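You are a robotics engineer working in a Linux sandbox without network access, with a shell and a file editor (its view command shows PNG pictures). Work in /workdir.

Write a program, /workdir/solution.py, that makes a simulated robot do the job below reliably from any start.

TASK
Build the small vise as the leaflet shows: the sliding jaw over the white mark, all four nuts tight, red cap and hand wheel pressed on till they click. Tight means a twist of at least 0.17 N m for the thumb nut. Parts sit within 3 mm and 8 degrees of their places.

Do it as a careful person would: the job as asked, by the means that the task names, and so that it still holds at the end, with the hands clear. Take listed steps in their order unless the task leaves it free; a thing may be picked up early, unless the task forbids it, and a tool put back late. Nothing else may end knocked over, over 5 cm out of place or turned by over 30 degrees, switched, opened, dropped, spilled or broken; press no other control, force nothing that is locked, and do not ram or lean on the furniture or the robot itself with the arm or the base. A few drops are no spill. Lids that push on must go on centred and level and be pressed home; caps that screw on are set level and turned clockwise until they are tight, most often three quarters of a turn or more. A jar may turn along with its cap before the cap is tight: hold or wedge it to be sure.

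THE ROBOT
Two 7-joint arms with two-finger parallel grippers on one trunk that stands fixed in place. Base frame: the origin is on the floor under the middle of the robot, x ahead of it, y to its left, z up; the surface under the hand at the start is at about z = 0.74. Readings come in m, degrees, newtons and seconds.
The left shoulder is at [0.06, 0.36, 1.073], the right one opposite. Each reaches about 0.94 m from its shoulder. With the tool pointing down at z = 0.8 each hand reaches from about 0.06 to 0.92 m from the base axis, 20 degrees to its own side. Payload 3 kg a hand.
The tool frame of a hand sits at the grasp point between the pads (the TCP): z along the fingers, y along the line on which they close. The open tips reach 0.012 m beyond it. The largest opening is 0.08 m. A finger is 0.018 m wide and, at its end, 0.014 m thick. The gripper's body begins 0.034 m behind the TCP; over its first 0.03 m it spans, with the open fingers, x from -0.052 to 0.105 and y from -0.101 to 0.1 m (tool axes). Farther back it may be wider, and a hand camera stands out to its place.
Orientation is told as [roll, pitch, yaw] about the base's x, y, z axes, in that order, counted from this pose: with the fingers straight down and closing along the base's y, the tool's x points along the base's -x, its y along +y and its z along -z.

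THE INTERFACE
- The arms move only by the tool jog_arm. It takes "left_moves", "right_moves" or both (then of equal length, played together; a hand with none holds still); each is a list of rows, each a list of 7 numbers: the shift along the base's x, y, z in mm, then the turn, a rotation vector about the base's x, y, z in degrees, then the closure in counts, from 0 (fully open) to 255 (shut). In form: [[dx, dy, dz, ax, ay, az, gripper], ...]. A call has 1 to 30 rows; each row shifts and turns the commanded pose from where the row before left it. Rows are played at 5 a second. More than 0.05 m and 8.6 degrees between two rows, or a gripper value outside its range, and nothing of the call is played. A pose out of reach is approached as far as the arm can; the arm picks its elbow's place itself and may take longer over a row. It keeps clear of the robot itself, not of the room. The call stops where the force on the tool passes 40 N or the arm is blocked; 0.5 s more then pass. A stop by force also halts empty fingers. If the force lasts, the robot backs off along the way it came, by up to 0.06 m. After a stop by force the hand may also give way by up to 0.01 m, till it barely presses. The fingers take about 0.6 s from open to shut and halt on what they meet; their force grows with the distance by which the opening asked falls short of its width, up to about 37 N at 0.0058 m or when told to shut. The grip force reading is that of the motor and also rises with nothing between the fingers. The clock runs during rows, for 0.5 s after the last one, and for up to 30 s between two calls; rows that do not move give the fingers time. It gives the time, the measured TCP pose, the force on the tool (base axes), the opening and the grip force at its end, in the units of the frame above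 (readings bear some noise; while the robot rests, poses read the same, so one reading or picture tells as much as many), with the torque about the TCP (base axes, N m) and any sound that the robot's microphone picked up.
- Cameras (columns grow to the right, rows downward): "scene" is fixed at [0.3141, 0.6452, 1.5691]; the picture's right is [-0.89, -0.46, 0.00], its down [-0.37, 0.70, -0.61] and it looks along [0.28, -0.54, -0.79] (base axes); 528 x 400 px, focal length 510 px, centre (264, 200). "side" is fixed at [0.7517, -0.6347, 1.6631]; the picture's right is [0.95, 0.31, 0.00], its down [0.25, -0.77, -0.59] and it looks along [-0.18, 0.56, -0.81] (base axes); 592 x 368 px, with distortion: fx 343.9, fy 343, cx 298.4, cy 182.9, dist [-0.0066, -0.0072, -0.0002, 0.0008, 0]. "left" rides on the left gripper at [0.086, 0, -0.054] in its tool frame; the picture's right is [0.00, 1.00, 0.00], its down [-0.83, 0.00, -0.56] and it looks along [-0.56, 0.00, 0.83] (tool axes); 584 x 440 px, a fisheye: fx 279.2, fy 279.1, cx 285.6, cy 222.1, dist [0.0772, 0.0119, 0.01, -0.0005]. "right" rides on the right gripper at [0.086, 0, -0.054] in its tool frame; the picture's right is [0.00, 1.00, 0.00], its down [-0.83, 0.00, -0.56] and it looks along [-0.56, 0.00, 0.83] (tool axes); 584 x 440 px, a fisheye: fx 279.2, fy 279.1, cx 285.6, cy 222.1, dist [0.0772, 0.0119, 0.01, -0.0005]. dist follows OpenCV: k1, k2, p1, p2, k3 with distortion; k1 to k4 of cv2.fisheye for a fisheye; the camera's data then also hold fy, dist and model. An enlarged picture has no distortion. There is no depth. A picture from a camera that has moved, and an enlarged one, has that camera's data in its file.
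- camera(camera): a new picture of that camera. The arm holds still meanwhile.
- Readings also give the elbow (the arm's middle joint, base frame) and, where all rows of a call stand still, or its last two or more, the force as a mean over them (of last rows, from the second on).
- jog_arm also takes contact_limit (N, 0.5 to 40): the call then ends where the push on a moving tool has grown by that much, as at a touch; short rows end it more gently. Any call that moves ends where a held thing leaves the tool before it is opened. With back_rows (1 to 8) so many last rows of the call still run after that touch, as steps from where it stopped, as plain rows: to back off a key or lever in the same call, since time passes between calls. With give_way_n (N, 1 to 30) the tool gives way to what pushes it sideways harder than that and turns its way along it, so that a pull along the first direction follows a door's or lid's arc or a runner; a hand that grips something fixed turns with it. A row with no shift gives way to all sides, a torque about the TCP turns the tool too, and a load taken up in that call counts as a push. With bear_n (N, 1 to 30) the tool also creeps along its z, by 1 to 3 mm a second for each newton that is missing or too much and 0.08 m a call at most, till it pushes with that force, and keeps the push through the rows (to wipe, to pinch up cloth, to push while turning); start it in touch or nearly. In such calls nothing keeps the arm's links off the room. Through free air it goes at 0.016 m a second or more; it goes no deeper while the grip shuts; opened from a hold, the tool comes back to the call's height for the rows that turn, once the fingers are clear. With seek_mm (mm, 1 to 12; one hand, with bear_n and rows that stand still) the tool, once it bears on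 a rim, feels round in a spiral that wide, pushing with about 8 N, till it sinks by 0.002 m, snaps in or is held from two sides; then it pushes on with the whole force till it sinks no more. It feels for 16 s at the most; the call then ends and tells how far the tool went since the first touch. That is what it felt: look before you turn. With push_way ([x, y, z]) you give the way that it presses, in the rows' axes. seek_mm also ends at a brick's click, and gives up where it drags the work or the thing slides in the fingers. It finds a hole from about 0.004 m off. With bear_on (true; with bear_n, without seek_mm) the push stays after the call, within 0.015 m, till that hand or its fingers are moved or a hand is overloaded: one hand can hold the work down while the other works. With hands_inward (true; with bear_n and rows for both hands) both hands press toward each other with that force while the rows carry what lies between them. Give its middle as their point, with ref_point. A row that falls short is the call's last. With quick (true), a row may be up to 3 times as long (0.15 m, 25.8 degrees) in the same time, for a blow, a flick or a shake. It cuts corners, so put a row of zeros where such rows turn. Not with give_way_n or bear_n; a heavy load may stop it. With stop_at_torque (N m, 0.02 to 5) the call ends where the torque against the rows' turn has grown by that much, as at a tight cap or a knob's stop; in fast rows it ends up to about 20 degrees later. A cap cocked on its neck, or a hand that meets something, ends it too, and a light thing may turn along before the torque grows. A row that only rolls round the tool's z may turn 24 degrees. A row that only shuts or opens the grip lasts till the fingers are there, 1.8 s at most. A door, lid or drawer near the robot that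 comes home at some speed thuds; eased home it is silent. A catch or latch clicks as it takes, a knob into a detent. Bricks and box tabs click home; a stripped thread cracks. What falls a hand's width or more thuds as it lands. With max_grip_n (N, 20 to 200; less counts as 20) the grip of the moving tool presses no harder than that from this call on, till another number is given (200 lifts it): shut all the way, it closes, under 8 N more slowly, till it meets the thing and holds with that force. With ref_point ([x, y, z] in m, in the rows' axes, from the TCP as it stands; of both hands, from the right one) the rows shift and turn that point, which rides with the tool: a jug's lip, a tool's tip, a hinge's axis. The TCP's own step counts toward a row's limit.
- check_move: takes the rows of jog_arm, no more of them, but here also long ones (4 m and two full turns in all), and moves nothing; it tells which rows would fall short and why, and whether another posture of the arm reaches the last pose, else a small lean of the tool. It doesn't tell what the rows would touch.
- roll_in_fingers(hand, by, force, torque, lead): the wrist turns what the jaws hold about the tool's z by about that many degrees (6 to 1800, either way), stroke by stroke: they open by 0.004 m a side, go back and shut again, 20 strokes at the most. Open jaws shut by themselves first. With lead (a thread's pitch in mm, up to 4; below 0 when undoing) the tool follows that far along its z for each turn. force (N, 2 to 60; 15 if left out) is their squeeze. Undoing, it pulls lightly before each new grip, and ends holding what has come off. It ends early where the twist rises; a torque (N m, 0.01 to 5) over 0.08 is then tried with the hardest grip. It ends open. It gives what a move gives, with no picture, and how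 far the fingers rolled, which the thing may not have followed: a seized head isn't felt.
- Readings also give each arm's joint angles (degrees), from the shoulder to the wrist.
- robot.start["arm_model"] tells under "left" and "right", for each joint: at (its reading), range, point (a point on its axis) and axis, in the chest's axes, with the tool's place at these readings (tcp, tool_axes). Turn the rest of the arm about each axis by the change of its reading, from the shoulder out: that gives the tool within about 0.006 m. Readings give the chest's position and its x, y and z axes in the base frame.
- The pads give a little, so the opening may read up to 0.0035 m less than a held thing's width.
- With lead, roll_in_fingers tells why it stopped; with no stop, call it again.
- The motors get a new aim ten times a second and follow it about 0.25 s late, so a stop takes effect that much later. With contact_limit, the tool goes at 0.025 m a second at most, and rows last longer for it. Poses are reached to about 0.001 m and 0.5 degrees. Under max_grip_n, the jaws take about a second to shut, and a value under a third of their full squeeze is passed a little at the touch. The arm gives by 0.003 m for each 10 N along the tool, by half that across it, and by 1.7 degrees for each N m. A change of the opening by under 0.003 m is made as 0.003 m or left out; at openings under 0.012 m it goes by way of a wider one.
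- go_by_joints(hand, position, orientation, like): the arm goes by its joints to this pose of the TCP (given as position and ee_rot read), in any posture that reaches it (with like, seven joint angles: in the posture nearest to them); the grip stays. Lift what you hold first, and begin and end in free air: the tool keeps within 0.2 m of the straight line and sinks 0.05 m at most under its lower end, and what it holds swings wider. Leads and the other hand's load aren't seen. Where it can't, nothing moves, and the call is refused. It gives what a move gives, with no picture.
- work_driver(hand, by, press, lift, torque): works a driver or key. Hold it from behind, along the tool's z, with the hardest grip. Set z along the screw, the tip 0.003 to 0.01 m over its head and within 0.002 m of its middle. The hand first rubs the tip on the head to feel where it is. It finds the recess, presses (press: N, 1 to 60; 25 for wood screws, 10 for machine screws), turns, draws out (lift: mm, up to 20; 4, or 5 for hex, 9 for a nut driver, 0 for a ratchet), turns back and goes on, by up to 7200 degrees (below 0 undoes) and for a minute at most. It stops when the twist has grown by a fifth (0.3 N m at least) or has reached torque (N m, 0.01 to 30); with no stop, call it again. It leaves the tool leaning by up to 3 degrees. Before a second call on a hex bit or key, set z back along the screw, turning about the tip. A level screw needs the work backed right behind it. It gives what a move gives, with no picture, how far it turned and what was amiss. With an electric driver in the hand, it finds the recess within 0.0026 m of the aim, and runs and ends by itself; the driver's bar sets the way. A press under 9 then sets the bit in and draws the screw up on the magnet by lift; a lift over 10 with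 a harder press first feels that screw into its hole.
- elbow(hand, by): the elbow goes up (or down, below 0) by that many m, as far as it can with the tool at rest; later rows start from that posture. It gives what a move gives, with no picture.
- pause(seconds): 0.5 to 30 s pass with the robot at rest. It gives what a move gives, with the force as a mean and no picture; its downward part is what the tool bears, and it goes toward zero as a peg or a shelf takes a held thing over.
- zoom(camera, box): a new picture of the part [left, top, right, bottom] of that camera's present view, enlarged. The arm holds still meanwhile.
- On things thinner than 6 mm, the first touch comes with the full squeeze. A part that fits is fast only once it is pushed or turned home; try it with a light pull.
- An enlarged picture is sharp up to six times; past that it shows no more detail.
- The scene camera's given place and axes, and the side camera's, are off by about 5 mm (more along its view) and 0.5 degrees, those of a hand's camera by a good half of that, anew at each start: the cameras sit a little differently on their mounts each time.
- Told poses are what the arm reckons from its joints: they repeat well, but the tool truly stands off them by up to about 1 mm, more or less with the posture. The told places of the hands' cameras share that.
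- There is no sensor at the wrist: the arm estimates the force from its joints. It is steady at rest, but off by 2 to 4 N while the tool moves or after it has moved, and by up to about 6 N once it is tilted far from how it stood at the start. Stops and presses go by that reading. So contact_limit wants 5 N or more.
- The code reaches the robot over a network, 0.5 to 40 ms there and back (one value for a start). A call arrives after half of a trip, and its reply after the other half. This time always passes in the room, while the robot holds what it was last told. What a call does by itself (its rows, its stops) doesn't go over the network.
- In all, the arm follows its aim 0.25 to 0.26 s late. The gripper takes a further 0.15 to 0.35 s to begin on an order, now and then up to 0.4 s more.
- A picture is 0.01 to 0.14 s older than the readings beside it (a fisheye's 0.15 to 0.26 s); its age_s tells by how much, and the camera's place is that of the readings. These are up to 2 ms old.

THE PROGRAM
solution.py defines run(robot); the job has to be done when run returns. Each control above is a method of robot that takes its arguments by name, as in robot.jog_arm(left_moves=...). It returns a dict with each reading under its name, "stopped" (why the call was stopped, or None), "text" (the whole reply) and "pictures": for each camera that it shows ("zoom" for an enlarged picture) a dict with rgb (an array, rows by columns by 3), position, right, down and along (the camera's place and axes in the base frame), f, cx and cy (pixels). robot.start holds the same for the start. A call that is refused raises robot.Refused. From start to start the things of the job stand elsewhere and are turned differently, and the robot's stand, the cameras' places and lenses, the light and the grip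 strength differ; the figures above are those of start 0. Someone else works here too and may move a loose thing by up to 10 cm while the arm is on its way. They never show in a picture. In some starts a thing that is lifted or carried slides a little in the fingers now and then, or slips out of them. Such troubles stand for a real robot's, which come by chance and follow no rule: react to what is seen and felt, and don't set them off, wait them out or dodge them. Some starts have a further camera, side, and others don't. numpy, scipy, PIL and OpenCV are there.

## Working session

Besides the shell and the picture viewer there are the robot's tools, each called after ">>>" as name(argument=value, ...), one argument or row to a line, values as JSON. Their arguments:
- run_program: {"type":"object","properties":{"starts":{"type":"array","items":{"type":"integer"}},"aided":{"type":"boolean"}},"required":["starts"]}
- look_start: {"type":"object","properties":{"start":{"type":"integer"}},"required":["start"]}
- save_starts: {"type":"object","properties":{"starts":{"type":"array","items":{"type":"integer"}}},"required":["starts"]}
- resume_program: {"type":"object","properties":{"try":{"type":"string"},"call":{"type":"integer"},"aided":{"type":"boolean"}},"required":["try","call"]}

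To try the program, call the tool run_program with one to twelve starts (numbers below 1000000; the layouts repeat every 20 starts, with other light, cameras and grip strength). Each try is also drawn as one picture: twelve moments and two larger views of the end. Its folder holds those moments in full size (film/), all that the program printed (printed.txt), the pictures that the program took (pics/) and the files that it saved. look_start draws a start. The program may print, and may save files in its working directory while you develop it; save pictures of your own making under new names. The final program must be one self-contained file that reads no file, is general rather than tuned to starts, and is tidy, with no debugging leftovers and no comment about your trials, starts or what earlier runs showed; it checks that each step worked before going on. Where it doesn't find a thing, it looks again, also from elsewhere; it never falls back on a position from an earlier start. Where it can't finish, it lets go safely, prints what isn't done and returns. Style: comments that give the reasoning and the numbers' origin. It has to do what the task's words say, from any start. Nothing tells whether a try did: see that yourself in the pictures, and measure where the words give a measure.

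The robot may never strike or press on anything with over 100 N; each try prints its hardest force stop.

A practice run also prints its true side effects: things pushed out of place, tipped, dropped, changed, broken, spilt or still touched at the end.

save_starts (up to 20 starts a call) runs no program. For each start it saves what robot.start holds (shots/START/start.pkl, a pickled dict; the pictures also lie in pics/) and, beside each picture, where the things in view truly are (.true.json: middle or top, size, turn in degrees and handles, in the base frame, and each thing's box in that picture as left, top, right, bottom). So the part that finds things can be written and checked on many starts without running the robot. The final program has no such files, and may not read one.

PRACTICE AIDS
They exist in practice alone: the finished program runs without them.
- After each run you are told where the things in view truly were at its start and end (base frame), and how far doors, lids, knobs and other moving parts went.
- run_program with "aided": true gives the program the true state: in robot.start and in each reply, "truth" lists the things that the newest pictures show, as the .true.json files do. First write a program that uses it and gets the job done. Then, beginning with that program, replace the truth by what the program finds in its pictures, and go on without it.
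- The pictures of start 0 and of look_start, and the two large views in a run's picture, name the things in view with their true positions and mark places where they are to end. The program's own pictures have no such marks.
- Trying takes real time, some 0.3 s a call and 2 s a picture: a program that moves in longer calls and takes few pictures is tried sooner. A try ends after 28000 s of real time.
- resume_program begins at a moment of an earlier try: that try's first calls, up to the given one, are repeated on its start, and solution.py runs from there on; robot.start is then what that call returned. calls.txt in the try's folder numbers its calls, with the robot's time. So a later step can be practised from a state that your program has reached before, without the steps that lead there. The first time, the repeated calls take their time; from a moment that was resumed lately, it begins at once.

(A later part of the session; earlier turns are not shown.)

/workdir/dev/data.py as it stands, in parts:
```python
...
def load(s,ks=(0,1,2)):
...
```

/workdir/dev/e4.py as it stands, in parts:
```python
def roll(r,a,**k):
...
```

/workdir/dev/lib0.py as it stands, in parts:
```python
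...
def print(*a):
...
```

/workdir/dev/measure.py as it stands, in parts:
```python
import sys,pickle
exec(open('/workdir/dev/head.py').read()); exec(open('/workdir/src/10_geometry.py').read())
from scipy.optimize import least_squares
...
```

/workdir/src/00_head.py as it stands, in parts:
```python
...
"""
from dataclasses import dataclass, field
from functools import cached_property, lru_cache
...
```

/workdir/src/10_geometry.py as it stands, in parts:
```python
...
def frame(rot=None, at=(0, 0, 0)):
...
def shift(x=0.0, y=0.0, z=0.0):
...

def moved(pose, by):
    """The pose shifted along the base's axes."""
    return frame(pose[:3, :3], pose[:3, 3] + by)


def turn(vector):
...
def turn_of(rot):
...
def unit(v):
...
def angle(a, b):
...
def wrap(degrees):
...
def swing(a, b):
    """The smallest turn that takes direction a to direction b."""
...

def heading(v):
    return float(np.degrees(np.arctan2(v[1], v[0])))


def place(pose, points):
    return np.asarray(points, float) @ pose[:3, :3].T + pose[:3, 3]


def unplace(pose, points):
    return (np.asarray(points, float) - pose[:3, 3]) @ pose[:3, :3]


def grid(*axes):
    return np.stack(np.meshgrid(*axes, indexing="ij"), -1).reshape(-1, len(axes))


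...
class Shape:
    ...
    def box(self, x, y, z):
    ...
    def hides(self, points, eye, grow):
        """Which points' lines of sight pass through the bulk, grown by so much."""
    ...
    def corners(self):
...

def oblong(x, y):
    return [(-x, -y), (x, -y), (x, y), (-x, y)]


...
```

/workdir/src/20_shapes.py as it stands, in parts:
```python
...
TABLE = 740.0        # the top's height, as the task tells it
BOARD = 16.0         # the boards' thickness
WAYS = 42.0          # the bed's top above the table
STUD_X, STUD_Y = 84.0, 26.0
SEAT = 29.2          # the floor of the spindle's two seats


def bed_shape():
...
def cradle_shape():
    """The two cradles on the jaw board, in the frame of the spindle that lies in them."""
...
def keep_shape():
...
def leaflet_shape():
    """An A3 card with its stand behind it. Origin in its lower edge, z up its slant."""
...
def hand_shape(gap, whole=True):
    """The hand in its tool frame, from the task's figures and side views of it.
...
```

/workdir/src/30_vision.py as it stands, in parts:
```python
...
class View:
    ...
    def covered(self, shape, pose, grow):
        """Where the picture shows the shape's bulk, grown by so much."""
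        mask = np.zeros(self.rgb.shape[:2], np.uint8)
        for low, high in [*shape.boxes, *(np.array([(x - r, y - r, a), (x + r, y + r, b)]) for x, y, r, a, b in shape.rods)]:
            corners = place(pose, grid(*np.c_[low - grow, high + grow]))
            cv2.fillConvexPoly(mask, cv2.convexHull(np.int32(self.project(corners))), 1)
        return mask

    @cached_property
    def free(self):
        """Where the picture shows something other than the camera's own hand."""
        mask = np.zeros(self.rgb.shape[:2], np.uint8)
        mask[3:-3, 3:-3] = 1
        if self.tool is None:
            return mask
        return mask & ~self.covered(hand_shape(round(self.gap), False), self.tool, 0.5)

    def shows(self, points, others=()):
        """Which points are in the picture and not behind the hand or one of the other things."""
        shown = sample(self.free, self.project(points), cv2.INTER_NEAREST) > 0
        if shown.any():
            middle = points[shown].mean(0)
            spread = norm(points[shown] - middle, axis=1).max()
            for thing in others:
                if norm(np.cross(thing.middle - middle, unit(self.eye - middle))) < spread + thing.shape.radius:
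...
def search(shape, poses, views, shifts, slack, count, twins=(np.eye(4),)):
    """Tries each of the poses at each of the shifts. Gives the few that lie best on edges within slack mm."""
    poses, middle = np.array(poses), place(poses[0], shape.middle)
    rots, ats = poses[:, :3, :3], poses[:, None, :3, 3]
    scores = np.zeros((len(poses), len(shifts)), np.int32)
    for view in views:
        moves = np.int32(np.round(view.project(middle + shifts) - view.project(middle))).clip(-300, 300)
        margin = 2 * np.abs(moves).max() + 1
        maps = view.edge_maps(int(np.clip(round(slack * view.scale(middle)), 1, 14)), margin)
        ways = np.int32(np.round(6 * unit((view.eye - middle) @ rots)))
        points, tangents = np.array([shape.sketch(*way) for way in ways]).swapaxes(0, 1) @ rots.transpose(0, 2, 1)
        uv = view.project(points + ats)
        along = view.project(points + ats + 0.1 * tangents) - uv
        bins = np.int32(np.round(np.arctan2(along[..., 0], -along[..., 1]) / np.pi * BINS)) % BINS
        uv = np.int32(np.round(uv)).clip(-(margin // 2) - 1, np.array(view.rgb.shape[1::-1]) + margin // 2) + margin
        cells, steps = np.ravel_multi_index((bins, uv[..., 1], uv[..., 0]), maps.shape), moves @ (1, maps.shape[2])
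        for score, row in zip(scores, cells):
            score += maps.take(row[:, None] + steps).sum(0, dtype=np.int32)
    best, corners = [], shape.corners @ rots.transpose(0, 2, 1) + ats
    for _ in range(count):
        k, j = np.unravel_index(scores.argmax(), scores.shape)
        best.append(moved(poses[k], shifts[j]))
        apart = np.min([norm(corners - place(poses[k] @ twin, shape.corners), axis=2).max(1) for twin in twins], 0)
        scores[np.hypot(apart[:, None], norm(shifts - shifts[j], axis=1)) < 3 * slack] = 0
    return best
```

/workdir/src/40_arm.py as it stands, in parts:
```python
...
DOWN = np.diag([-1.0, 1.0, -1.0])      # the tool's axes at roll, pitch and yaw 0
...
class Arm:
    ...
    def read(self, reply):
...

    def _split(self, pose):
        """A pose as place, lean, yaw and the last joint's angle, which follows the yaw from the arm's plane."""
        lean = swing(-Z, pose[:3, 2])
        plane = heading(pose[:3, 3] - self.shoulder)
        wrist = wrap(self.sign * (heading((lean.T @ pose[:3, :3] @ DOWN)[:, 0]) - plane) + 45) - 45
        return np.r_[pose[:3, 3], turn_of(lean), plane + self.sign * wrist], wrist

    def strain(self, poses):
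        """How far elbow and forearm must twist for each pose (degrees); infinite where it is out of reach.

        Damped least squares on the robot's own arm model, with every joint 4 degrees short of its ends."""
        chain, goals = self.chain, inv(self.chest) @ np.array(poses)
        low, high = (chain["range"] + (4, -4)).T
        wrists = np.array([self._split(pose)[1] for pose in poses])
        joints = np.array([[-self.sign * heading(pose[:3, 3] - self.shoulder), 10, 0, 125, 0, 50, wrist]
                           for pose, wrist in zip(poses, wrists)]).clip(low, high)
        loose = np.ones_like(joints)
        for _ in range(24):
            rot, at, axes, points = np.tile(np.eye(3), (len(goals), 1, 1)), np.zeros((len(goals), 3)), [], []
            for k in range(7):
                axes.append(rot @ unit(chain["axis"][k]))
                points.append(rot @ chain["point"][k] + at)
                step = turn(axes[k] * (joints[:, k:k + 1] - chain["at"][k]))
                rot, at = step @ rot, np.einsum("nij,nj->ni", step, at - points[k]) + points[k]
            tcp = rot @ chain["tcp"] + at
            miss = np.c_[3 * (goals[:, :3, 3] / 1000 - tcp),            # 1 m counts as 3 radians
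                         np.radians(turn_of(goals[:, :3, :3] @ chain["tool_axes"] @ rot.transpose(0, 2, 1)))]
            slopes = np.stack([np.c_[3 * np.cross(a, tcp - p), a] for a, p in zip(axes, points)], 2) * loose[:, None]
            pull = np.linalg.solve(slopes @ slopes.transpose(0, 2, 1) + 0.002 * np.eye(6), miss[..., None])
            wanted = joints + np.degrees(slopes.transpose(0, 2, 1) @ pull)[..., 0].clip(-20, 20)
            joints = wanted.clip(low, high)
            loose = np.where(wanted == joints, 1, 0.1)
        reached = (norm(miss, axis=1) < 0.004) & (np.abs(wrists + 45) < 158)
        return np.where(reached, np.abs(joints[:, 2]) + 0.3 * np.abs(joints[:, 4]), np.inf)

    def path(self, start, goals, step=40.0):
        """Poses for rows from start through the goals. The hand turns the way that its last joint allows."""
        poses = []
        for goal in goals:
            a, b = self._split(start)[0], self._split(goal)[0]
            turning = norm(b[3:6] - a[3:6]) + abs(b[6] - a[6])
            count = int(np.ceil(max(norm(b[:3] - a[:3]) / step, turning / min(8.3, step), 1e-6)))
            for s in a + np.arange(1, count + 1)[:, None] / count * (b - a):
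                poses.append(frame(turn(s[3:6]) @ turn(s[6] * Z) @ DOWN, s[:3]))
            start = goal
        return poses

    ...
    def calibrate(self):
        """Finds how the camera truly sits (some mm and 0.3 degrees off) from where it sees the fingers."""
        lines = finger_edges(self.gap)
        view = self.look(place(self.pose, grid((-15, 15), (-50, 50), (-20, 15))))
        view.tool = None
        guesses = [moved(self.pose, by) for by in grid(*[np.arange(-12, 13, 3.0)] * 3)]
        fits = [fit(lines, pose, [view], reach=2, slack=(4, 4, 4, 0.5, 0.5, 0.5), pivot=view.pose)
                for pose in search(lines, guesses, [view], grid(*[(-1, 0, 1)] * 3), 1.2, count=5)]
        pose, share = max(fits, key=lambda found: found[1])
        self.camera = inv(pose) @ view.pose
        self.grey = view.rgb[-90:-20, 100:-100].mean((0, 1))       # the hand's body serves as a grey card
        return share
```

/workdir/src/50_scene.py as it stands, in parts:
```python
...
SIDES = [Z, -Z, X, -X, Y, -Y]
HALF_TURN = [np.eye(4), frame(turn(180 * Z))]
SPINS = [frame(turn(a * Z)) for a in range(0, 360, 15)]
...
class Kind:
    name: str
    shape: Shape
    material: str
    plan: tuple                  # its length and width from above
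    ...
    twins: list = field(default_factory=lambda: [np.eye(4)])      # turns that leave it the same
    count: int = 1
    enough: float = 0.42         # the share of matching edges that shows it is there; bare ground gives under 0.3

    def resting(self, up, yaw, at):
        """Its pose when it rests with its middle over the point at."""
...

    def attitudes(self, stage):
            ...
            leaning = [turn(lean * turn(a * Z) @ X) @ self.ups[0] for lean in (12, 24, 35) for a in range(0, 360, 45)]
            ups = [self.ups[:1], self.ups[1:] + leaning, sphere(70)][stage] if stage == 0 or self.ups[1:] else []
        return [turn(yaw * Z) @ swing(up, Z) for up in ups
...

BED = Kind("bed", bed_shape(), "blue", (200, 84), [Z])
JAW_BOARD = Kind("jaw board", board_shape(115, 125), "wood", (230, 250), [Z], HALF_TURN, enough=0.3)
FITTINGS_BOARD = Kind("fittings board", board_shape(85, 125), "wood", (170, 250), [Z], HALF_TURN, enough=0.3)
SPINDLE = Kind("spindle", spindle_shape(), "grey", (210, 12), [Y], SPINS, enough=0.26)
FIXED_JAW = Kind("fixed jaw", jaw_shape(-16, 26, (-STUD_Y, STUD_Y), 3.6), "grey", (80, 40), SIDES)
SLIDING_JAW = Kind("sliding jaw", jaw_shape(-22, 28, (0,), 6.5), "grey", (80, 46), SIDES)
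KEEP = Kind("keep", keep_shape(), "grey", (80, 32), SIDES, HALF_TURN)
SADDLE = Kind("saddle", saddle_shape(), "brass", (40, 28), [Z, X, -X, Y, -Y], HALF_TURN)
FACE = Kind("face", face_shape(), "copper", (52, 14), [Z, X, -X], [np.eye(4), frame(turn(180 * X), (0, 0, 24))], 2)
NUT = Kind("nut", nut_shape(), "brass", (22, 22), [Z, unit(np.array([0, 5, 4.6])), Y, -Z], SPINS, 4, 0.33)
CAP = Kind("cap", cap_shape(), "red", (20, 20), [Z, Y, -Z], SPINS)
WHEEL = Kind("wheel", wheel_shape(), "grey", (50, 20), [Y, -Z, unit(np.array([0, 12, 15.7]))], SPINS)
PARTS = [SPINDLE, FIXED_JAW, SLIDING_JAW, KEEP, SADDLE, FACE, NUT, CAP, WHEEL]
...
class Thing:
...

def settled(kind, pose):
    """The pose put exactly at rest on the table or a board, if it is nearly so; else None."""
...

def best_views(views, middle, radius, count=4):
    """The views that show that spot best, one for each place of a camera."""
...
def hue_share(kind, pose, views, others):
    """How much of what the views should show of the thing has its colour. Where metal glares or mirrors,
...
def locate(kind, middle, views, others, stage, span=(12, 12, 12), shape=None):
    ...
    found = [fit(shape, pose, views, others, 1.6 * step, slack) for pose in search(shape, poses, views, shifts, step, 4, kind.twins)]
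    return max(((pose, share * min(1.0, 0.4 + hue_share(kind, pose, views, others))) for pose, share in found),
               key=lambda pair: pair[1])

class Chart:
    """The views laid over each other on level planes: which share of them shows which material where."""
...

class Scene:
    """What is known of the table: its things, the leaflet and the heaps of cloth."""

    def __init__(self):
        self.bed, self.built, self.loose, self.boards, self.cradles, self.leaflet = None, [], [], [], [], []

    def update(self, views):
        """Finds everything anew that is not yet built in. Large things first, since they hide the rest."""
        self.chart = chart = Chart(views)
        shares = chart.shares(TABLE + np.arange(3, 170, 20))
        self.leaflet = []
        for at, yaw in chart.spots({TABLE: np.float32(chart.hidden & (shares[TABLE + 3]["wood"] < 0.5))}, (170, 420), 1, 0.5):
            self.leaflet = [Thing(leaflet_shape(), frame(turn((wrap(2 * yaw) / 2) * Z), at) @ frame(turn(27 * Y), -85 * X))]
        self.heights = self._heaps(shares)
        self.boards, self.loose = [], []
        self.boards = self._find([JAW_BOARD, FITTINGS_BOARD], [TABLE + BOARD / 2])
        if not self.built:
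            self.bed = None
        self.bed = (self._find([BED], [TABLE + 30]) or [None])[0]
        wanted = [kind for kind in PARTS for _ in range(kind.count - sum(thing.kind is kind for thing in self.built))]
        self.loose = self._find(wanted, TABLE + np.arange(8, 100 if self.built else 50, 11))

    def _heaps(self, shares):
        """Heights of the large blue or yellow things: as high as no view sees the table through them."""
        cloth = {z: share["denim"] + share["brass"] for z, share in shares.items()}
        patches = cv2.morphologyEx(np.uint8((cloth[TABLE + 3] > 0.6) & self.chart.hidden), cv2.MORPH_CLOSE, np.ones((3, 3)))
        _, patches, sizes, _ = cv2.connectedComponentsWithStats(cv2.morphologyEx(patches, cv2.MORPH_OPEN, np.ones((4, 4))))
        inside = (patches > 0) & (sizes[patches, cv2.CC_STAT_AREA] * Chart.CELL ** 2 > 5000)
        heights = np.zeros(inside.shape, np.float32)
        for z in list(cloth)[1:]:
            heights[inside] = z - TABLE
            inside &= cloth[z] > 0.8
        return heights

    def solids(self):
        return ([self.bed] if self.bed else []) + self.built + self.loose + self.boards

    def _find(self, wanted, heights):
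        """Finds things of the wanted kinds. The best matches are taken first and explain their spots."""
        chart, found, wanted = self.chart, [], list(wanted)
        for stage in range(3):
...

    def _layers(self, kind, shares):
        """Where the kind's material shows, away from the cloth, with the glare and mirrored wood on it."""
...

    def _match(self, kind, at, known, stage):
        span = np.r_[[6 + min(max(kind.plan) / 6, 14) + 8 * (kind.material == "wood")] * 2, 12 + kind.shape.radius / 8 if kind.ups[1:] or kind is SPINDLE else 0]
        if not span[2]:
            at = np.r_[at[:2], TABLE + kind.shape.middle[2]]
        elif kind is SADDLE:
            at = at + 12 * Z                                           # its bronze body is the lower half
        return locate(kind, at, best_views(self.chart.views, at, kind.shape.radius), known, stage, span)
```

View /workdir/pics/m.png

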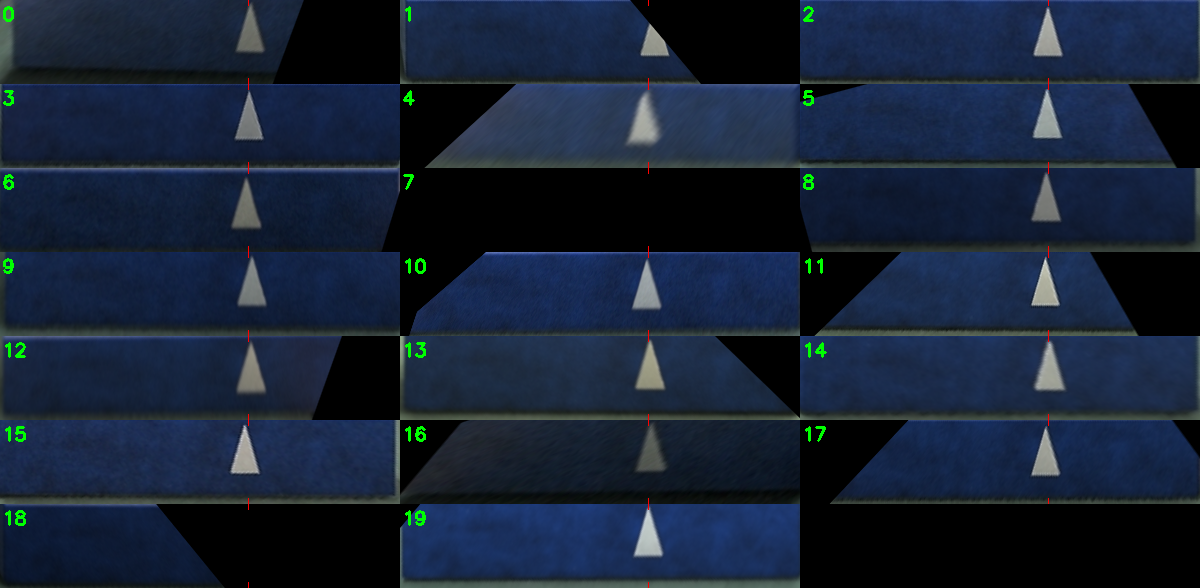

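```bash
cd /workdir && grep -h -o "heard[^|]*" runs/*/log.txt | sort | uniq -c | head; grep -h "roll_in\|seek\|sank\|felt" runs/01[2-5]*/log.txt | cut -c1-420 | head -20; grep -h "^press\|^  off" runs/014_start11/log.txt | tail -24 | cut -c1-150; grep -h "^  off.*F" runs/015_start11/log.txt | cut -c1-120
```

```text
      2 heard: snap  
   # 60 roll_in_fingers fingers rolled: 880.0 | strokes: 6  
   # 61 roll_in_fingers fingers rolled: 890.0 | strokes: 6  
   # 62 roll_in_fingers fingers rolled: 370.0 | strokes: 6 | stopped: the twist at the wrist rose to the torque asked for  
   # 90 roll_in_fingers fingers rolled: 990.0 | strokes: 7  
   # 91 roll_in_fingers fingers rolled: 900.0 | strokes: 6  
   # 92 roll_in_fingers fingers rolled: 286.0 | strokes: 5 | stopped: the twist at the wrist rose to the torque asked for  
   # 2 roll_in_fingers fingers rolled: 180.0 | strokes: 3  
   # 3 roll_in_fingers fingers rolled: 180.0 | strokes: 4  
   # 4 roll_in_fingers fingers rolled: 180.0 | strokes: 3  
   # 5 roll_in_fingers fingers rolled: 180.0 | strokes: 3  
   # 52 jog_arm the left tool went since the first touch: [0.0004, 0.001, -0.0095] | stopped in row 5 (left hand): it sank and bears again, or is held from two sides; the commanded pose is now the measured one  
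seek n 52 pos [508.9  63.8 825. ] err [0. 0. 0.] [0. 0. 0.] F [1.8 0.1 0. ] T [-0.13  0.15 -0.06] gap 11.6 stopped in row 5 (left hand): it sank and bears again, or is held from two sides; the commanded pose is now the measured one
  off [0.08 0.4  0.52]
  off [-0.18  0.3  11.05]
press n 89 pos [523.8  32.3 836.3] err [ 0.  -0.1  0.8] [0. 0. 0.] F [-0.8 -0.2  0.4] T [ 0.01 -0.13  0.04] gap 20.6 
  off [-0.18  0.2   9.85]
press n 91 pos [524.8  32.5 834.7] err [1.  0.1 1.2] [ 0.1  -0.2  -0.02] F [1.2 0.9 3.2] T [-0.02 -0.15  0.09] gap 20.6 
  off [0.82 0.4  8.25]
press n 93 pos [524.5  32.7 833.5] err [0.7 0.3 2. ] [ 0.  -0.2 -0.1] F [0.4 1.1 1.5] T [0.12 0.   0.03] gap 20.6 
  off [0.52 0.6  7.05]
press n 95 pos [523.8  32.7 830. ] err [0.  0.3 0.5] [ 0.  -0.1 -0. ] F [ 0.7 -0.4  1.1] T [ 0.03 -0.06  0.08] gap 20.6 
  off [-0.18  0.6   3.55]
press n 97 pos [524.   32.6 828.2] err [0.2 0.2 0.7] [ 0.  -0.1 -0. ] F [-0.5 -1.4  2.4] T [ 0.13 -0.12  0.06] gap 20.6 
  off [0.02 0.5  1.75]
press n 99 pos [524.3  32.5 827.9] err [0.5 0.1 2.4] [ 0.1  -0.2  -0.02] F [-0.1 -1.   6. ] T [-0.03 -0.17  0.  ] gap 20.6 
  off [0.32 0.4  1.45]
press n 101 pos [525.1  32.3 827.7] err [ 1.3 -0.1  4.2] [ 0.1  -0.2  -0.02] F [-0.7 -1.2 10.3] T [-0.15 -0.22 -0.02] gap 20.6 
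  off [1.12 0.2  1.25]
press n 103 pos [525.5  32.7 827.6] err [1.7 0.3 6.1] [ 0.1  -0.3  -0.02] F [-2.7 -2.7 14.7] T [-0.17 -0.2  -0.04] gap 20.6 
  off [1.52 0.6  1.15]
press n 105 pos [525.5  32.2 826.9] err [ 1.7 -0.2  7.4] [ 0.2  -0.3  -0.04] F [-1.8 -3.5 16.8] T [ 0.01  0.04 -0.16] gap 20.6 
  off [1.52 0.1  0.45]
press n 107 pos [525.4  32.2 826.9] err [ 1.6 -0.2  9.4] [ 0.1  -0.4  -0.12] F [-1.6 -5.8 21. ] T [-0.05  0.08 -0.17] gap 20.6 
  off [1.42 0.1  0.45]
press n 109 pos [525.5  32.2 826.8] err [ 1.7 -0.2 11.3] [ 0.  -0.4 -0.1] F [-3.1 -7.2 25.3] T [-0.11  0.08 -0.17] gap 20.6 
  off [1.52 0.1  0.35]
  off [19.64 -0.76 -0.28] F [-0.6  -0.61 -0.5 ] [ 0.2  -0.06 -0.01] 52.8
  off [17.74 -0.21  0.53] F [2.41 1.23 0.39] [0.   0.06 0.04] 52.8
  off [15.41 -0.19  0.83] F [-1.11  0.03  1.1 ] [0.19 0.09 0.07] 52.8
  off [13.89 -0.23  0.44] F [1.68 2.1  3.1 ] [ 0.09  0.18 -0.16] 52.8
  off [11.51 -0.34  0.74] F [0.77 1.9  0.7 ] [ 0.05  0.15 -0.05] 52.8
  off [ 9.36 -0.45  0.95] F [1.22 1.66 1.1 ] [0.19 0.12 0.04] 52.8
  off [ 8.87 -0.35  0.65] F [4.57 3.   1.39] [0.24 0.18 0.04] 52.8
  off [ 8.87 -0.57  0.95] F [7.26 1.93 1.48] [0.23 0.18 0.08] 52.8
  off [ 8.78 -0.62  1.05] F [11.53  4.13  0.07] [0.23 0.2  0.07] 52.8
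  off [ 8.69 -0.66  1.15] F [15.79  4.45 -0.94] [0.23 0.19 0.09] 52.8
  off [ 7.76 -0.32  1.05] F [16.95  7.64 -2.24] [0.13 0.09 0.11] 52.8
  off [ 7.76 -0.32  1.15] F [21.41  8.5  -3.25] [0.18 0.14 0.09] 52.8
  off [ 7.15 -1.15  1.55] F [22.76  8.68 -2.05] [ 0.07 -0.12 -0.02] 52.8
  off [ 6.59 -2.07  1.55] F [26.85  6.5  -2.56] [0.12 0.05 0.03] 52.8
  off [ 6.22 -2.46  1.56] F [29.8   6.32 -3.77] [0.09 0.07 0.08] 52.8
  off [ 3.68 -3.64  1.46] F [27.8   3.52 -0.87] [ 0.08  0.29 -0.16] 52.8
  off [ 1.74 -4.21  1.47] F [29.28  2.45 -1.67] [ 0.16  0.26 -0.27] 52.8
  off [ 1.74 -4.21  1.47] F [33.33  3.   -2.48] [ 0.17  0.27 -0.25] 52.8
```

```bash
cd /workdir && python - <<'EOF'
p='src/10_geometry.py'; s=open(p).read()
s=s.replace('''def moved(pose, by):
    """The pose shifted along the base's axes."""
    return frame(pose[:3, :3], pose[:3, 3] + by)
''','''def moved(poses, by):
    """The pose, or each of many, shifted along the base's axes."""
    poses = np.array(poses, float)
    poses[..., :3, 3] += by
    return poses
''')
s=s.replace('''def heading(v):
    return float(np.degrees(np.arctan2(v[1], v[0])))
''','''def heading(v):
    return np.degrees(np.arctan2(v[..., 1], v[..., 0]))


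def yaw_of(rot):
    """The turn about z that is left when a rotation's lean is taken away."""
    return np.degrees(np.arctan2(rot[..., 1, 0] - rot[..., 0, 1], rot[..., 0, 0] + rot[..., 1, 1]))
''')
s=s.replace('''def place(pose, points):
    return np.asarray(points, float) @ pose[:3, :3].T + pose[:3, 3]


def unplace(pose, points):
    return (np.asarray(points, float) - pose[:3, 3]) @ pose[:3, :3]
''','''def place(pose, points):
    return np.asarray(points, float) @ pose[:3, :3].T + pose[:3, 3]


def unplace(pose, points):
    return (np.asarray(points, float) - pose[:3, 3]) @ pose[:3, :3]


def place_each(poses, points):
    return points @ poses[:, :3, :3].transpose(0, 2, 1) + poses[:, None, :3, 3]
''')
s=s.replace('''    @cached_property
    def middle(self):''','''    @cached_property
    def tips(self):
        """The corners of its boxes and points on the rims of its rods: where it would touch a flat thing."""
        ring = np.array([turn(a * Z) @ X for a in range(0, 360, 30)])
        return np.vstack([grid(*box.T) for box in self.boxes] +
                         [radius * ring + (x, y, z) for x, y, radius, *ends in self.rods for z in ends])

    @cached_property
    def middle(self):''')
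s=s.replace('''def oblong(x, y):''','''class Group(Shape):
    """Shapes that move as one; members are pairs of a shape and its pose in the group."""

    def __init__(self, members):
        super().__init__()
        self.members = members
        self.skin = np.vstack([place(pose, shape.skin) for shape, pose in members])

    def edges(self, eye):
        found = [(pose, *shape.edges(unplace(pose, eye))) for shape, pose in self.members]
        points = np.vstack([place(pose, points) for pose, points, _ in found])
        tangents = np.vstack([tangents @ pose[:3, :3].T for pose, _, tangents in found])
        hidden = np.any([shape.hides(unplace(pose, points), unplace(pose, eye), -1.0) for shape, pose in self.members], 0)
        return points[~hidden], tangents[~hidden]


def oblong(x, y):''')
open(p,'w').write(s)

p='src/20_shapes.py'; s=open(p).read()
s=s.replace("SEAT = 29.2          # the floor of the spindle's two seats\n","SEAT = 29.2          # the floor of the spindle's two seats\nMARK = 24.0          # the tip of the white mark on the bed's flank, from the bed's middle\n")
open(p,'w').write(s)

p='src/30_vision.py'; s=open(p).read()
s=s.replace("best, corners = [], shape.corners @ rots.transpose(0, 2, 1) + ats","best, corners = [], place_each(poses, shape.corners)")
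open(p,'w').write(s)

p='src/40_arm.py'; s=open(p).read()
old=s[s.index("    def _split(self, pose):"):s.index("    def strain(")]
new='''    def wrist(self, poses):
        """The last joint's angle, which follows the tool's yaw from the arm's plane, and that plane's heading."""
        plane = heading(poses[..., :3, 3] - self.shoulder)
        return wrap(self.sign * (yaw_of(poses[..., :3, :3] @ DOWN) - plane) + 45) - 45, plane

    def radius(self, points):
        return norm((points - self.shoulder)[..., :2], axis=-1)

    def _split(self, pose):
        """A pose as place, lean and yaw; the yaw is counted the way that the last joint can turn."""
        wrist, plane = self.wrist(pose)
        return np.r_[pose[:3, 3], turn_of(swing(-Z, pose[:3, 2])), plane + self.sign * wrist]

'''
s=s.replace(old,new)
s=s.replace('''        wrists = np.array([self._split(pose)[1] for pose in poses])
        joints = np.array([[-self.sign * heading(pose[:3, 3] - self.shoulder), 10, 0, 125, 0, 50, wrist]
                           for pose, wrist in zip(poses, wrists)]).clip(low, high)
''','''        wrists, planes = self.wrist(np.array(poses))
        joints = np.c_[-self.sign * planes, np.tile([10, 0, 125, 0, 50], (len(goals), 1)), wrists].clip(low, high)
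''')
s=s.replace("self._split(start)[0], self._split(goal)[0]","self._split(start), self._split(goal)")
s=s.replace("search(lines, guesses, [view], grid(*[(-1, 0, 1)] * 3), 1.2, count=5)","search(lines, guesses, [view], grid(*[(-1, 0, 1)] * 3), 1.2, 5)")
open(p,'w').write(s)

p='src/50_scene.py'; s=open(p).read()
s=s.replace('''    count: int = 1
''','''    count: int = 1
    usual: int = 1               # how many of ups are searched first
''')
s=s.replace("ups = [self.ups[:1], self.ups[1:] + leaning,","ups = [self.ups[:self.usual], self.ups[self.usual:] + leaning,")
s=s.replace('''KEEP = Kind("keep", keep_shape(), "grey", (80, 32), SIDES, HALF_TURN)''','''KEEP = Kind("keep", keep_shape(), "grey", (80, 32), [Z, X, Y],
            [twin @ over for twin in HALF_TURN for over in (np.eye(4), frame(turn(180 * X), (0, 0, 14)))])''')
s=s.replace("(0, 0, 24))], 2)","(0, 0, 24))], 2, 3)")
s=s.replace("SPINS, 4, 0.33)","SPINS, 4, enough=0.33)")
old=s[s.index("def settled("):s.index("def best_views")]
new='''def settled(kind, pose, level):
    """The pose put exactly at rest on ground at that level, if it is nearly so; else None."""
    middle = place(pose, kind.shape.middle)
    for rot in [(pose @ twin)[:3, :3] for twin in (kind.twins[:1] if kind.twins is SPINS else kind.twins)]:
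        for up in kind.ups:
            if angle(rot @ up, Z) < 8 - kind.shape.radius / 25:
                rest = kind.resting(up, yaw_of(rot @ swing(up, Z).T), np.r_[middle[:2], level])
                if abs(place(rest, kind.shape.middle)[2] - middle[2]) < 3:
                    return rest
    return None


def unspun(kind, pose):
    """Round things are spun so that their y points most upward; their x is level then."""
    return pose @ frame(turn((heading(pose[2]) - 90) * Z)) if kind.twins is SPINS else pose


'''
s=s.replace(old,new)
s=s.replace('''    return max(((pose, share * min(1.0, 0.4 + hue_share(kind, pose, views, others))) for pose, share in found),
               key=lambda pair: pair[1])''','''    return max(((unspun(kind, pose), share * min(1.0, 0.4 + hue_share(kind, pose, views, others)))
                for pose, share in found), key=lambda pair: pair[1])''')
old=s[s.index("class Scene:"):s.index("    def _heaps(")]
new='''class Scene:
    """What is known of the table: its things, the leaflet and the heaps of cloth."""

    def __init__(self):
        self.bed, self.built, self.loose, self.boards, self.cradles, self.leaflet = [], [], [], [], [], []
        self.chart = self.heights = None

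    def solids(self, *without):
        return [thing for thing in self.bed + self.built + self.loose + self.boards + self.cradles if thing not in without]

    def vise(self, *without):
        """The bed with all that is built on it, as one shape in the bed's frame."""
        return Group([(thing.shape, inv(self.bed[0].pose) @ thing.pose)
                      for thing in self.bed + self.built if thing not in without])

    def move_vise(self, pose):
        change = pose @ inv(self.bed[0].pose)
        for thing in self.bed + self.built:
            thing.pose = change @ thing.pose

    def level(self, point):
        """The height of the ground under that point."""
        above = np.r_[point[:2], TABLE + BOARD / 2][None]
        return TABLE + BOARD * any(board.distance(above) < 0 for board in self.boards)

    def room(self, shape, poses, *without):
        """How far the shape is, at each of the poses, from anything hard (up to 25) and above the cloth."""
        tips = place_each(poses, shape.tips)
        room = np.minimum(tips[..., 2].min(1) - TABLE, 25)
        low, high = shape.tips.min(0) - 25, shape.tips.max(0) + 25
        for thing in self.solids(*without) + self.leaflet:
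            rows, columns = np.nonzero(norm(tips - thing.middle, axis=2) < thing.shape.radius + 25)
            np.minimum.at(room, rows, thing.distance(tips[rows, columns]))
            inverse = inv(poses)
            near = np.flatnonzero(shape.distance(place_each(inverse, thing.middle[None])[:, 0]) < thing.shape.radius + 25)
            for rows in np.array_split(near, len(near) // 40 + 1):
                skin = place_each(inverse[rows], thing.skin())
                which, columns = np.nonzero(((skin > low) & (skin < high)).all(2))
                np.minimum.at(room, rows[which], shape.distance(skin[which, columns]))
        heaps = self.chart.at(self.heights, tips)
        return room, np.where(heaps > 0, tips[..., 2] - TABLE - heaps, 25).min(1)

    def update(self, views):
        """Finds everything anew. Large things first, since they hide the rest."""
        self.chart = chart = Chart(views)
        shares = chart.shares(TABLE + np.arange(3, 170, 20))
        self.heights = self._heaps(shares)
        self.leaflet = [Thing(leaflet_shape(), frame(turn((wrap(2 * yaw) / 2) * Z), at) @ frame(turn(27 * Y), -85 * X))
                        for at, yaw in chart.spots({TABLE: np.float32(chart.hidden & (shares[TABLE + 3]["wood"] < 0.5))},
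                                                   (170, 420), 1, 0.5)]
        self.boards, self.loose = [], []
        self.boards = self._find([JAW_BOARD, FITTINGS_BOARD], [TABLE + BOARD / 2], [])
        for bed in self._find([BED], [TABLE + 30], self.boards, self.vise() if self.bed else None):
            self.bed = self.bed or [bed]
            self.move_vise(bed.pose)
        wanted = [kind for kind in PARTS for _ in range(kind.count - sum(thing.kind is kind for thing in self.built))]
        self.loose = self._find(wanted, TABLE + np.arange(8, 100 if self.built else 50, 11), self.solids())
        self.cradles = self.cradles or [Thing(cradle_shape(), thing.pose) for thing in self.loose if thing.kind is SPINDLE]
        chart.views = []                                               # they take much memory

'''
s=s.replace(old,new)
old=s[s.index("    def solids(self):\n        return ([self.bed]"):s.index("    def _layers(")]
new='''    def _find(self, wanted, heights, others, shape=None):
        """Finds things of the wanted kinds. The best matches are taken first and explain their spots."""
        chart, found, wanted = self.chart, [], list(wanted)
        for stage in range(3):
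            for _ in range(3):
                known, before = others + found, len(wanted)
                shares = chart.shares(heights, known + self.leaflet)
                matches = [(*self._match(kind, at, known, stage, shape), kind) for kind in dict.fromkeys(wanted)
                           for at, _ in chart.spots(self._layers(kind, shares), kind.plan,
                                                    wanted.count(kind) + (4 if kind.material == "grey" else 2) // (1 + stage))]
                for pose, share, kind in sorted(matches, key=lambda match: -match[1] / match[2].enough):
                    thing = Thing(kind.shape, pose, kind)
                    thing.share = share, stage  #DEBUG
                    if kind in wanted and share > kind.enough * (1.25, 1.1, 1)[stage] and self._has_room(thing, others, found):
                        found.append(thing)
                        wanted.remove(kind)
                if not wanted:
                    return found
                if len(wanted) == before:
                    break
        return found

    def _has_room(self, thing, others, found):
        """A true match lies neither in the ground nor in something else, though a stud may pass through it."""
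        return (thing.middle[2] > TABLE + 3 and all(other.distance(thing.middle[None]) > 0 for other in found + self.boards)
                and all(np.mean(other.distance(thing.skin()) < -2) < 0.2 for other in others + found))

'''
s=s.replace(old,new)
s=s.replace("def _match(self, kind, at, known, stage):","def _match(self, kind, at, known, stage, shape):").replace("TABLE + kind.shape.middle[2]]","TABLE + (shape or kind.shape).middle[2]]").replace("known, stage, span)","known, stage, span, shape)")
open(p,'w').write(s)
EOF
cat > src/60_plan.py <<'EOF'
# ---------------------------------------------------------------------------------------------
# Planning: which hand takes a part how, and whether it has to be put down and taken anew.
# ---------------------------------------------------------------------------------------------

SPREAD = 9.0         # the fingers come and go this much wider than the part
HOVER = 70.0         # so far beyond the tool, a thing is in the middle of the hand camera's view
PITCHES = np.arange(-180, 180, 10)


@dataclass(eq=False)
class Pinch:
    """A way to hold a part, in its own frame. The hand may pitch about the line on which the fingers close."""
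    centre: tuple                # where the middle of the pads goes
    across: np.ndarray
    width: float
    backs: tuple                 # by how much they may stay behind that
    fitting: float = -1          # up to which pitch the part can be fitted so
    above: tuple = (0, 0, 1)     # where the hand is at pitch 0
    costs: tuple = (0, 0)        # for the two ways round


def jaw_pinches(back, front):
    """One finger goes into the T-slot. The other pinches are for setting a fallen jaw up."""
    return [Pinch(((back + front - 8) / 2, 0, 21), X, front - 8 - back, (0, 6), 30),
            Pinch(((back + front) / 2, 0, 12), X, front - back, (6, 14, 22)),
            Pinch((2, 0, 15), Z, 30, (0, 8, 16), above=(1, 0, 0))]


PINCHES = {
    BED: [Pinch((0, y, 29), Y, 20, (0,), 20) for y in (-32, 32)],
    SPINDLE: [Pinch((0, 0, -55), X, 12, (4,), 20, (0, 1, 0), (3, 0))],         # best with the collar in view
    FIXED_JAW: jaw_pinches(-16, 26),
    SLIDING_JAW: jaw_pinches(-22, 28),
    KEEP: [Pinch((0, 0, 11), X, 32, (0, 3, 8), 30), Pinch((0, 0, 7), Z, 14, (0, 8), above=(1, 0, 0))],
    SADDLE: [Pinch((0, 0, 53), turn(a * Z) @ X, 12, (0,), 20) for a in range(0, 180, 45)] +
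            [Pinch((0, 0, 26), Y, 43, (0, 6)), Pinch((0, 0, 28), X, 26, (0, 6))],
    # A face sinks into its slot, so it is held by its top: across its thickness, or by its ends beside the cap.
    FACE: [Pinch((6, 0, 24), X, 12, (0, -5), 0), Pinch((5, 0, 24), Y, 56, (0, -5), 0, costs=(2, 2)),
           Pinch((7.7, 0, 12), Y, 46, (3, 6, 9))],
    NUT: [Pinch((0, 0, 10), X, 24, (4, 6), 0)],
    CAP: [Pinch((0, 0, 6.5), X, 22, (4.5, 6.5), 0)],
    WHEEL: [Pinch((0, 0, 19), X, 53, (-3, 3), 20, (0, 1, 0))],
}


class Holds:
    """All holds of a kind, as arrays over its pinches' variants and PITCHES: the tool's pose in the part's
    frame, the width, the cost (infinite if the hand doesn't fit), and whether the part can be fitted so."""

    def __init__(self, kind):
        rows = []
        for pinch in PINCHES[kind]:
            for side, cost in zip((1, -1), pinch.costs):
                y, z = side * pinch.across, -np.array(pinch.above, float)
                for back in pinch.backs:
                    tools = np.array([frame(np.c_[np.cross(y, z), y, z] @ turn(pitch * Y), pinch.centre) @ shift(z=-3 - back)
                                      for pitch in PITCHES])
                    rows.append((tools, np.full(len(tools), pinch.width), np.abs(PITCHES) <= pinch.fitting,
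                                 cost + abs(back - pinch.backs[0]) / 6 + self._cost(kind.shape, tools, pinch.width)))
        self.tools, self.widths, self.fitting, self.costs = map(np.array, zip(*rows))

    @staticmethod
    def _cost(shape, tools, width):
        """Little contact with the pads costs; the rest of the hand has to stay clear of the part."""
        def distance(solid, points):
            return solid.distance(points.reshape(-1, 3)).reshape(points.shape[:2])

        pads = [grid(np.arange(-8, 9, 2), [k * (width / 2 - 1)], np.arange(-5, 12, 2)) for k in (-1, 1)]
        contact = np.min([np.sum(distance(shape, place_each(tools, pad)) < 0, 1) for pad in pads], 0)
        clear = distance(hand_shape(width + 2), place_each(inv(tools), shape.skin)).min(1) > 0
        return np.where(clear & (contact >= 5), 12 / (contact + 1), np.inf)


holds_of = lru_cache(maxsize=None)(Holds)


@dataclass(eq=False)
class Step:
    """One part of the leaflet's order, and where it goes in its host."""
    kind: Kind
    host: Kind
    pose: np.ndarray
    depth: float                 # from the first possible touch to its seat
    short: float = 0.0           # the hand lets go, or begins to turn, so far before the seat
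    spread: float = SPREAD
    way: tuple = (0, 0, -1)      # in the host's frame
    rise: float = 0.0            # from so much higher the host can be seen past the part

    def target(self, scene, back=0.0):
        """Where the part goes, and the way it goes there, in the base frame."""
        host = self.host_in(scene).pose
        way = host[:3, :3] @ self.way
        return moved(host @ self.pose, -back * way), way

    def host_in(self, scene):
        return next(thing for thing in scene.bed + scene.built if thing.kind is self.host)


LYING = np.c_[Y, Z, X]           # a round part's axis along the bed
STEPS = [
    Step(SPINDLE, BED, frame(LYING, (83.6, 0, SEAT + 6)), 16, spread=2.5),     # the channel just takes the fingers
    Step(FIXED_JAW, BED, shift(-STUD_X, 0, WAYS), 37),
    Step(KEEP, BED, shift(STUD_X, 0, WAYS), 21),
    *[Step(NUT, BED, shift(x, y, WAYS + thick), 7, 5.7)
      for x, thick in ((-STUD_X, 30), (STUD_X, 14)) for y in (-STUD_Y, STUD_Y)],
    Step(SADDLE, BED, shift(MARK, 0, 15.7), 26),
    Step(SLIDING_JAW, SADDLE, frame(turn(180 * Z), (0, 0, WAYS - 15.7)), 40),
    Step(CAP, SADDLE, shift(0, 0, WAYS + 30 - 15.7), 10),
    Step(FACE, FIXED_JAW, shift(18.7, 0, 6), 24, 11),                          # it drops the rest by itself
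    Step(FACE, SLIDING_JAW, shift(20.7, 0, 6), 24, 11),
    Step(WHEEL, BED, frame(LYING, (119.8, 0, SEAT + 6)), 11.5, way=(-1, 0, 0), rise=55),
]


@dataclass(eq=False)
class Move:
    """A part is taken with the tool at pick and let go with the tool at put: in its seat, or to be taken anew."""
    cost: float
    arm: Arm
    hold: np.ndarray
    width: float
    pick: np.ndarray
    put: np.ndarray
    final: bool
    thing: Thing = None


class Planner:
    def __init__(self, scene, arms):
        self.scene, self.arms, self.avoided = scene, arms, []

    def table(self, kind, pose, usable, without=(), step=None, margin=0.0):
        """For each arm and hold, the cost of having the part at pose, and the tool's pose for that.
        With a step, it is fitted there. margin is reach to spare."""
        holds = holds_of(kind)
        tools = pose @ np.array(kind.twins) @ holds.tools[:, :, None]
        leans = np.degrees(np.arccos(np.clip(-tools[..., 2, 2], -1, 1)))
        usable = (usable & np.isfinite(holds.costs))[..., None] & (leans < 62)
        rooms, cloth = np.full(leans.shape, -1.0), np.zeros(leans.shape)
        for width in np.unique(holds.widths[usable.any(2)]):
            these = usable & (holds.widths == width)[..., None]
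            hand = hand_shape(width + (step.spread if step else SPREAD))
            rooms[these], cloth[these] = self.scene.room(hand, tools[these], *without)
        if step and kind is NUT:
            rooms[:] = rooms.min(2, keepdims=True)                    # the hand turns all round there
        usable &= rooms > (0 if step else 1)
        costs = np.full((len(self.arms), *leans.shape), np.inf)
        for arm, cost in zip(self.arms, costs):
            radii = arm.radius(tools[..., :3, 3])
            cost[usable] = (leans / 25 + 0.6 * np.maximum(5 - rooms, 0) + np.maximum(10 - cloth, 0) / 8
                            + np.maximum(radii - 740, 0) / 30 + np.abs(arm.wrist(tools)[0] + 20) / 150)[usable]
            for tool in self.avoided:
                cost += 3 * (np.abs((tools - tool) * (50, 50, 50, 1)).max((-1, -2)) < 10)
            cost[radii > 950] = np.inf
            lifted = 60 * Z if step is None else step.rise * Z - (step.depth + 14) * step.target(self.scene)[1]
            outward = margin * unit((pose[:3, 3] - arm.shoulder) * (1, 1, 0))
            for poses in (moved(tools, outward), tools @ shift(z=-HOVER), moved(tools, lifted)):
                if np.isfinite(cost).any():
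                    cost[np.isfinite(cost)] += arm.strain(poses[np.isfinite(cost)]) / 80
        variants, pitches = np.indices(holds.costs.shape)
        return costs.min(3), tools[variants, pitches, costs.argmin(3)]

    def fitting(self, step, without=(), margin=0.0):
        return self.table(step.kind, step.target(self.scene, step.short)[0], holds_of(step.kind).fitting, without, step, margin)

    def spots(self, thing):
        """A few free places to put the part down: away from the edge, in easy reach of both hands if possible."""
        scene, chart = self.scene, self.scene.chart
        points = grid(np.arange(330, 800, 20), np.arange(-500, 500, 20), [TABLE])
        for point in points:
            point[2] = scene.level(point)
        inland = cv2.erode(np.uint8(chart.top & (scene.heights == 0)), np.ones((31, 31)))
        free = np.where(chart.at(inland, points) > 0.9, 90.0, 0)
        for other in scene.solids(thing) + scene.leaflet:
            if other in scene.boards:                                  # well on a board or well beside it
                outside = np.abs(unplace(other.pose, points)[:, :2]) - other.shape.corners.max(0)[:2]
                free = np.minimum(free, np.abs(outside.max(1)) + 25)
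            else:
                free = np.minimum(free, other.distance(points + 15 * Z))
        radii = np.array([arm.radius(points) for arm in self.arms])
        costs = (norm(points - thing.middle, axis=1) / 200 + np.maximum(np.abs(radii - 540) - 100, 0).sum(0) / 50
                 + np.maximum(thing.shape.radius + 70 - free, 0) / 15)
        costs[free < min(thing.shape.radius + 25, 85)] = np.inf
        chosen = []
        while len(chosen) < 3 and np.isfinite(costs.min()):
            chosen.append(points[costs.argmin()])
            costs[norm(points - chosen[-1], axis=1) < 110] = np.inf
        return chosen

    def plan(self, things, step):
        """The first of the fewest moves that bring one of the things to its seat; None if there are none."""
        kind, holds = step.kind, holds_of(step.kind)

        def cheapest(picks, puts, final):
            costs = picks[0] + puts[0] + holds.costs
            k = np.unravel_index(costs.argmin(), costs.shape)
            return Move(costs[k], self.arms[k[0]], holds.tools[k[1:]], holds.widths[k[1:]], picks[1][k], puts[1][k], final)

        def tilted(table):
            """A part may be let go up to 20 degrees off its rest; it falls into it."""
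            costs = np.array([np.roll(table[0], k, 2) + k * k for k in range(-2, 3)])
            tools = np.array([np.roll(table[1], k, 2) for k in range(-2, 3)])
            return costs.min(0), tools[(costs.argmin(0), *np.indices(costs.shape[1:]))]

        @lru_cache(maxsize=None)
        def rests(thing):
            poses = [kind.resting(up, yaw, at) for at in self.spots(thing) for up in kind.ups
                     for yaw in range(0, 360, 360 if kind.twins is SPINS and abs(up[2]) == 1 else 45)]
            return [(pose, -(pose @ np.array(kind.twins) @ holds.tools[:, :, None])[..., 2, 2].min(2),
                     lru_cache(maxsize=None)(lambda pose=pose: self.table(kind, pose, True, [thing]))) for pose in poses]

        def first_move(thing, picks, more):
            if more == 0:
                return cheapest(picks, fittings[thing], True)
            moves, taken = [], np.isfinite(picks[0] + holds.costs).any(0)
            for _, downward, table in rests(thing):
                # The tables take long, so rests are passed over for which the hand would have to lie flat.
                if (downward[taken] > 0.4).any() and (more > 1 or (downward[holds.fitting] > 0.5).any()):
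                    move = cheapest(picks, tilted(table()), False)
                    if np.isfinite(move.cost):
                        move.cost += first_move(thing, table(), more - 1).cost
                    moves.append(move)
                    if sum(np.isfinite(move.cost) for move in moves) > 3 - more:
                        break
            return min(moves, key=lambda move: move.cost, default=Move(np.inf, *[None] * 6))

        fittings = {thing: self.fitting(step, [thing]) for thing in things}
        for more in range(4):
            if more < 2:
                picks = {thing: self.table(kind, thing.pose, holds.fitting | (more > 0), [thing]) for thing in things}
            moves = [replace(first_move(thing, picks[thing], more), thing=thing) for thing in things
                     if np.isfinite(fittings[thing][0]).any()]
            if any(np.isfinite(move.cost) for move in moves):
                return min(moves, key=lambda move: move.cost)
        return None

    def handovers(self, pose, steps):
        """With the bed at pose, how many parts would have to change hands; infinite if one couldn't be fitted."""
        scene, count = copy(self.scene), 0
        scene.bed, scene.built, scene.loose = [Thing(BED.shape, pose, BED)], [], []
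        for step in STEPS:
            scene.built.append(Thing(step.kind.shape, step.target(scene)[0], step.kind))
        parts = scene.built
        for step in steps[::-1]:                                       # the wheel is the hardest to get at
            scene.built = parts[:STEPS.index(step)]
            able = np.isfinite(Planner(scene, self.arms).fitting(step, margin=20)[0]).any((1, 2))
            if not able.any():
                return np.inf
            reached = [[arm.radius(thing.middle) < 780 for arm in self.arms] for thing in self.scene.loose if thing.kind is step.kind]
            count += np.mean([not (able & arms).any() for arms in reached] or [0]) * (5 if step.kind is SPINDLE else 1)
        return count

    def drag(self, steps):
        """The move that slides the bed to where all parts can be fitted; None if it best stays where it is."""
        scene, bed, holds = self.scene, self.scene.bed[0], holds_of(BED)
        best, least = None, self.handovers(bed.pose, steps)
        picks = self.table(BED, bed.pose, holds.fitting, [bed])
        # Held by a wall, the bed turns only while it slides, by about a degree in 4 mm.
        ways = [way for way in grid(*[np.arange(-250, 251, 25)] * 2, np.arange(-45, 46, 15)) if 4 * abs(way[2]) < norm(way[:2])]
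        for effort, x, y, yaw in sorted((1 + norm(way[:2]) / 100 + abs(way[2]) / 20, *way) for way in ways):
            if effort >= least:
                break
            poses = np.array([moved(bed.pose @ frame(turn(s * yaw * Z)), (s * x, s * y, 0)) for s in np.linspace(0, 1, 9)])
            room, cloth = scene.room(BED.shape, moved(poses, 12 * Z), bed, *scene.built)
            if (room[1:] < min(room[0], 12) - 0.5).any() or cloth.min() < min(cloth[0], 0) or not (
                    scene.chart.at(scene.chart.top, place(poses[-1], 1.3 * BED.shape.corners)) > 0.9).all():
                continue
            puts = self.table(BED, poses[-1], holds.fitting, [bed, *scene.built])
            costs = picks[0] + puts[0] + holds.costs
            costs[np.abs([arm.wrist(a)[0] - arm.wrist(b)[0] for arm, a, b in zip(self.arms, picks[1], puts[1])]) > 120] = np.inf
            k = np.unravel_index(costs.argmin(), costs.shape)
            total = effort + self.handovers(poses[-1], steps) if np.isfinite(costs[k]) else np.inf
            if total < least:
                best, least = Move(total, self.arms[k[0]], holds.tools[k[1:]], 20, picks[1][k], puts[1][k], False, bed), total
        return best
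EOF
sed -i 's/^from dataclasses import dataclass, field/from copy import copy\nfrom dataclasses import dataclass, field, replace/' src/00_head.py
python build.py; cd dev; cat > c10.py <<'EOF'
# cache scenes
from data import *
for s in map(int,sys.argv[1:]):
    views,truth,start=load(s); sc=Scene(); sc.update(views); out=[]
    for t in truth:
        if t['kind']=='leaflet': out.append(f"leaflet {unplace(frame(turn(yaw_of(sc.leaflet[0].pose)*Z),sc.leaflet[0].pose[:3,3]),t['c'])} {yaw_of(sc.leaflet[0].pose)-90-t['yaw']:.0f}")
        if t['kind'] in('shirt','cloth','leaflet'): continue
        m=[x for x in sc.solids() if x.kind and x.kind.name==t['kind']]
        e=min([norm((x.middle-t['c'])*(1,1,'board' not in t['kind'])) for x in m],default=999)
        if e>4.5: out.append(f"BAD {t['kind']} {e:.0f}")
    print(s,out,flush=True)
    pickle.dump(dict(top=sc.chart.top,heights=sc.heights,start=start,**{k:[(x.kind.name if x.kind else k,x.pose) for x in getattr(sc,k)] for k in('bed','loose','boards','cradles','leaflet')}),open(f'/workdir/pics/scene{s}.pkl','wb'))
EOF
export OMP_NUM_THREADS=1 OPENBLAS_NUM_THREADS=1; (python c10.py 0 1 2 3 4 5 6 7 8 9 > /tmp/a.txt 2>&1 &) ; python c10.py 10 11 12 13 14 15 16 17 18 19 > /tmp/b.txt 2>&1; sleep 45; cat /tmp/a.txt /tmp/b.txt
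```

```text
0 []
1 []
2 []
3 []
4 []
5 ['leaflet [ 93.39   1.63 133.  ] -0']
6 ['leaflet [ 91.91  -2.29 133.  ] -2']
7 ['leaflet [ 92.07   0.12 133.  ] 1']
8 ['BAD face 5']
9 []
10 ['leaflet [ 94.94   1.08 133.  ] -0']
11 []
12 ['leaflet [ 93.28  -2.12 133.  ] -0']
13 []
14 []
15 []
16 ['leaflet [ 92.99  -0.33 133.  ] 0']
17 ['leaflet [ 95.   0. 133.] -1']
18 []
19 []
```

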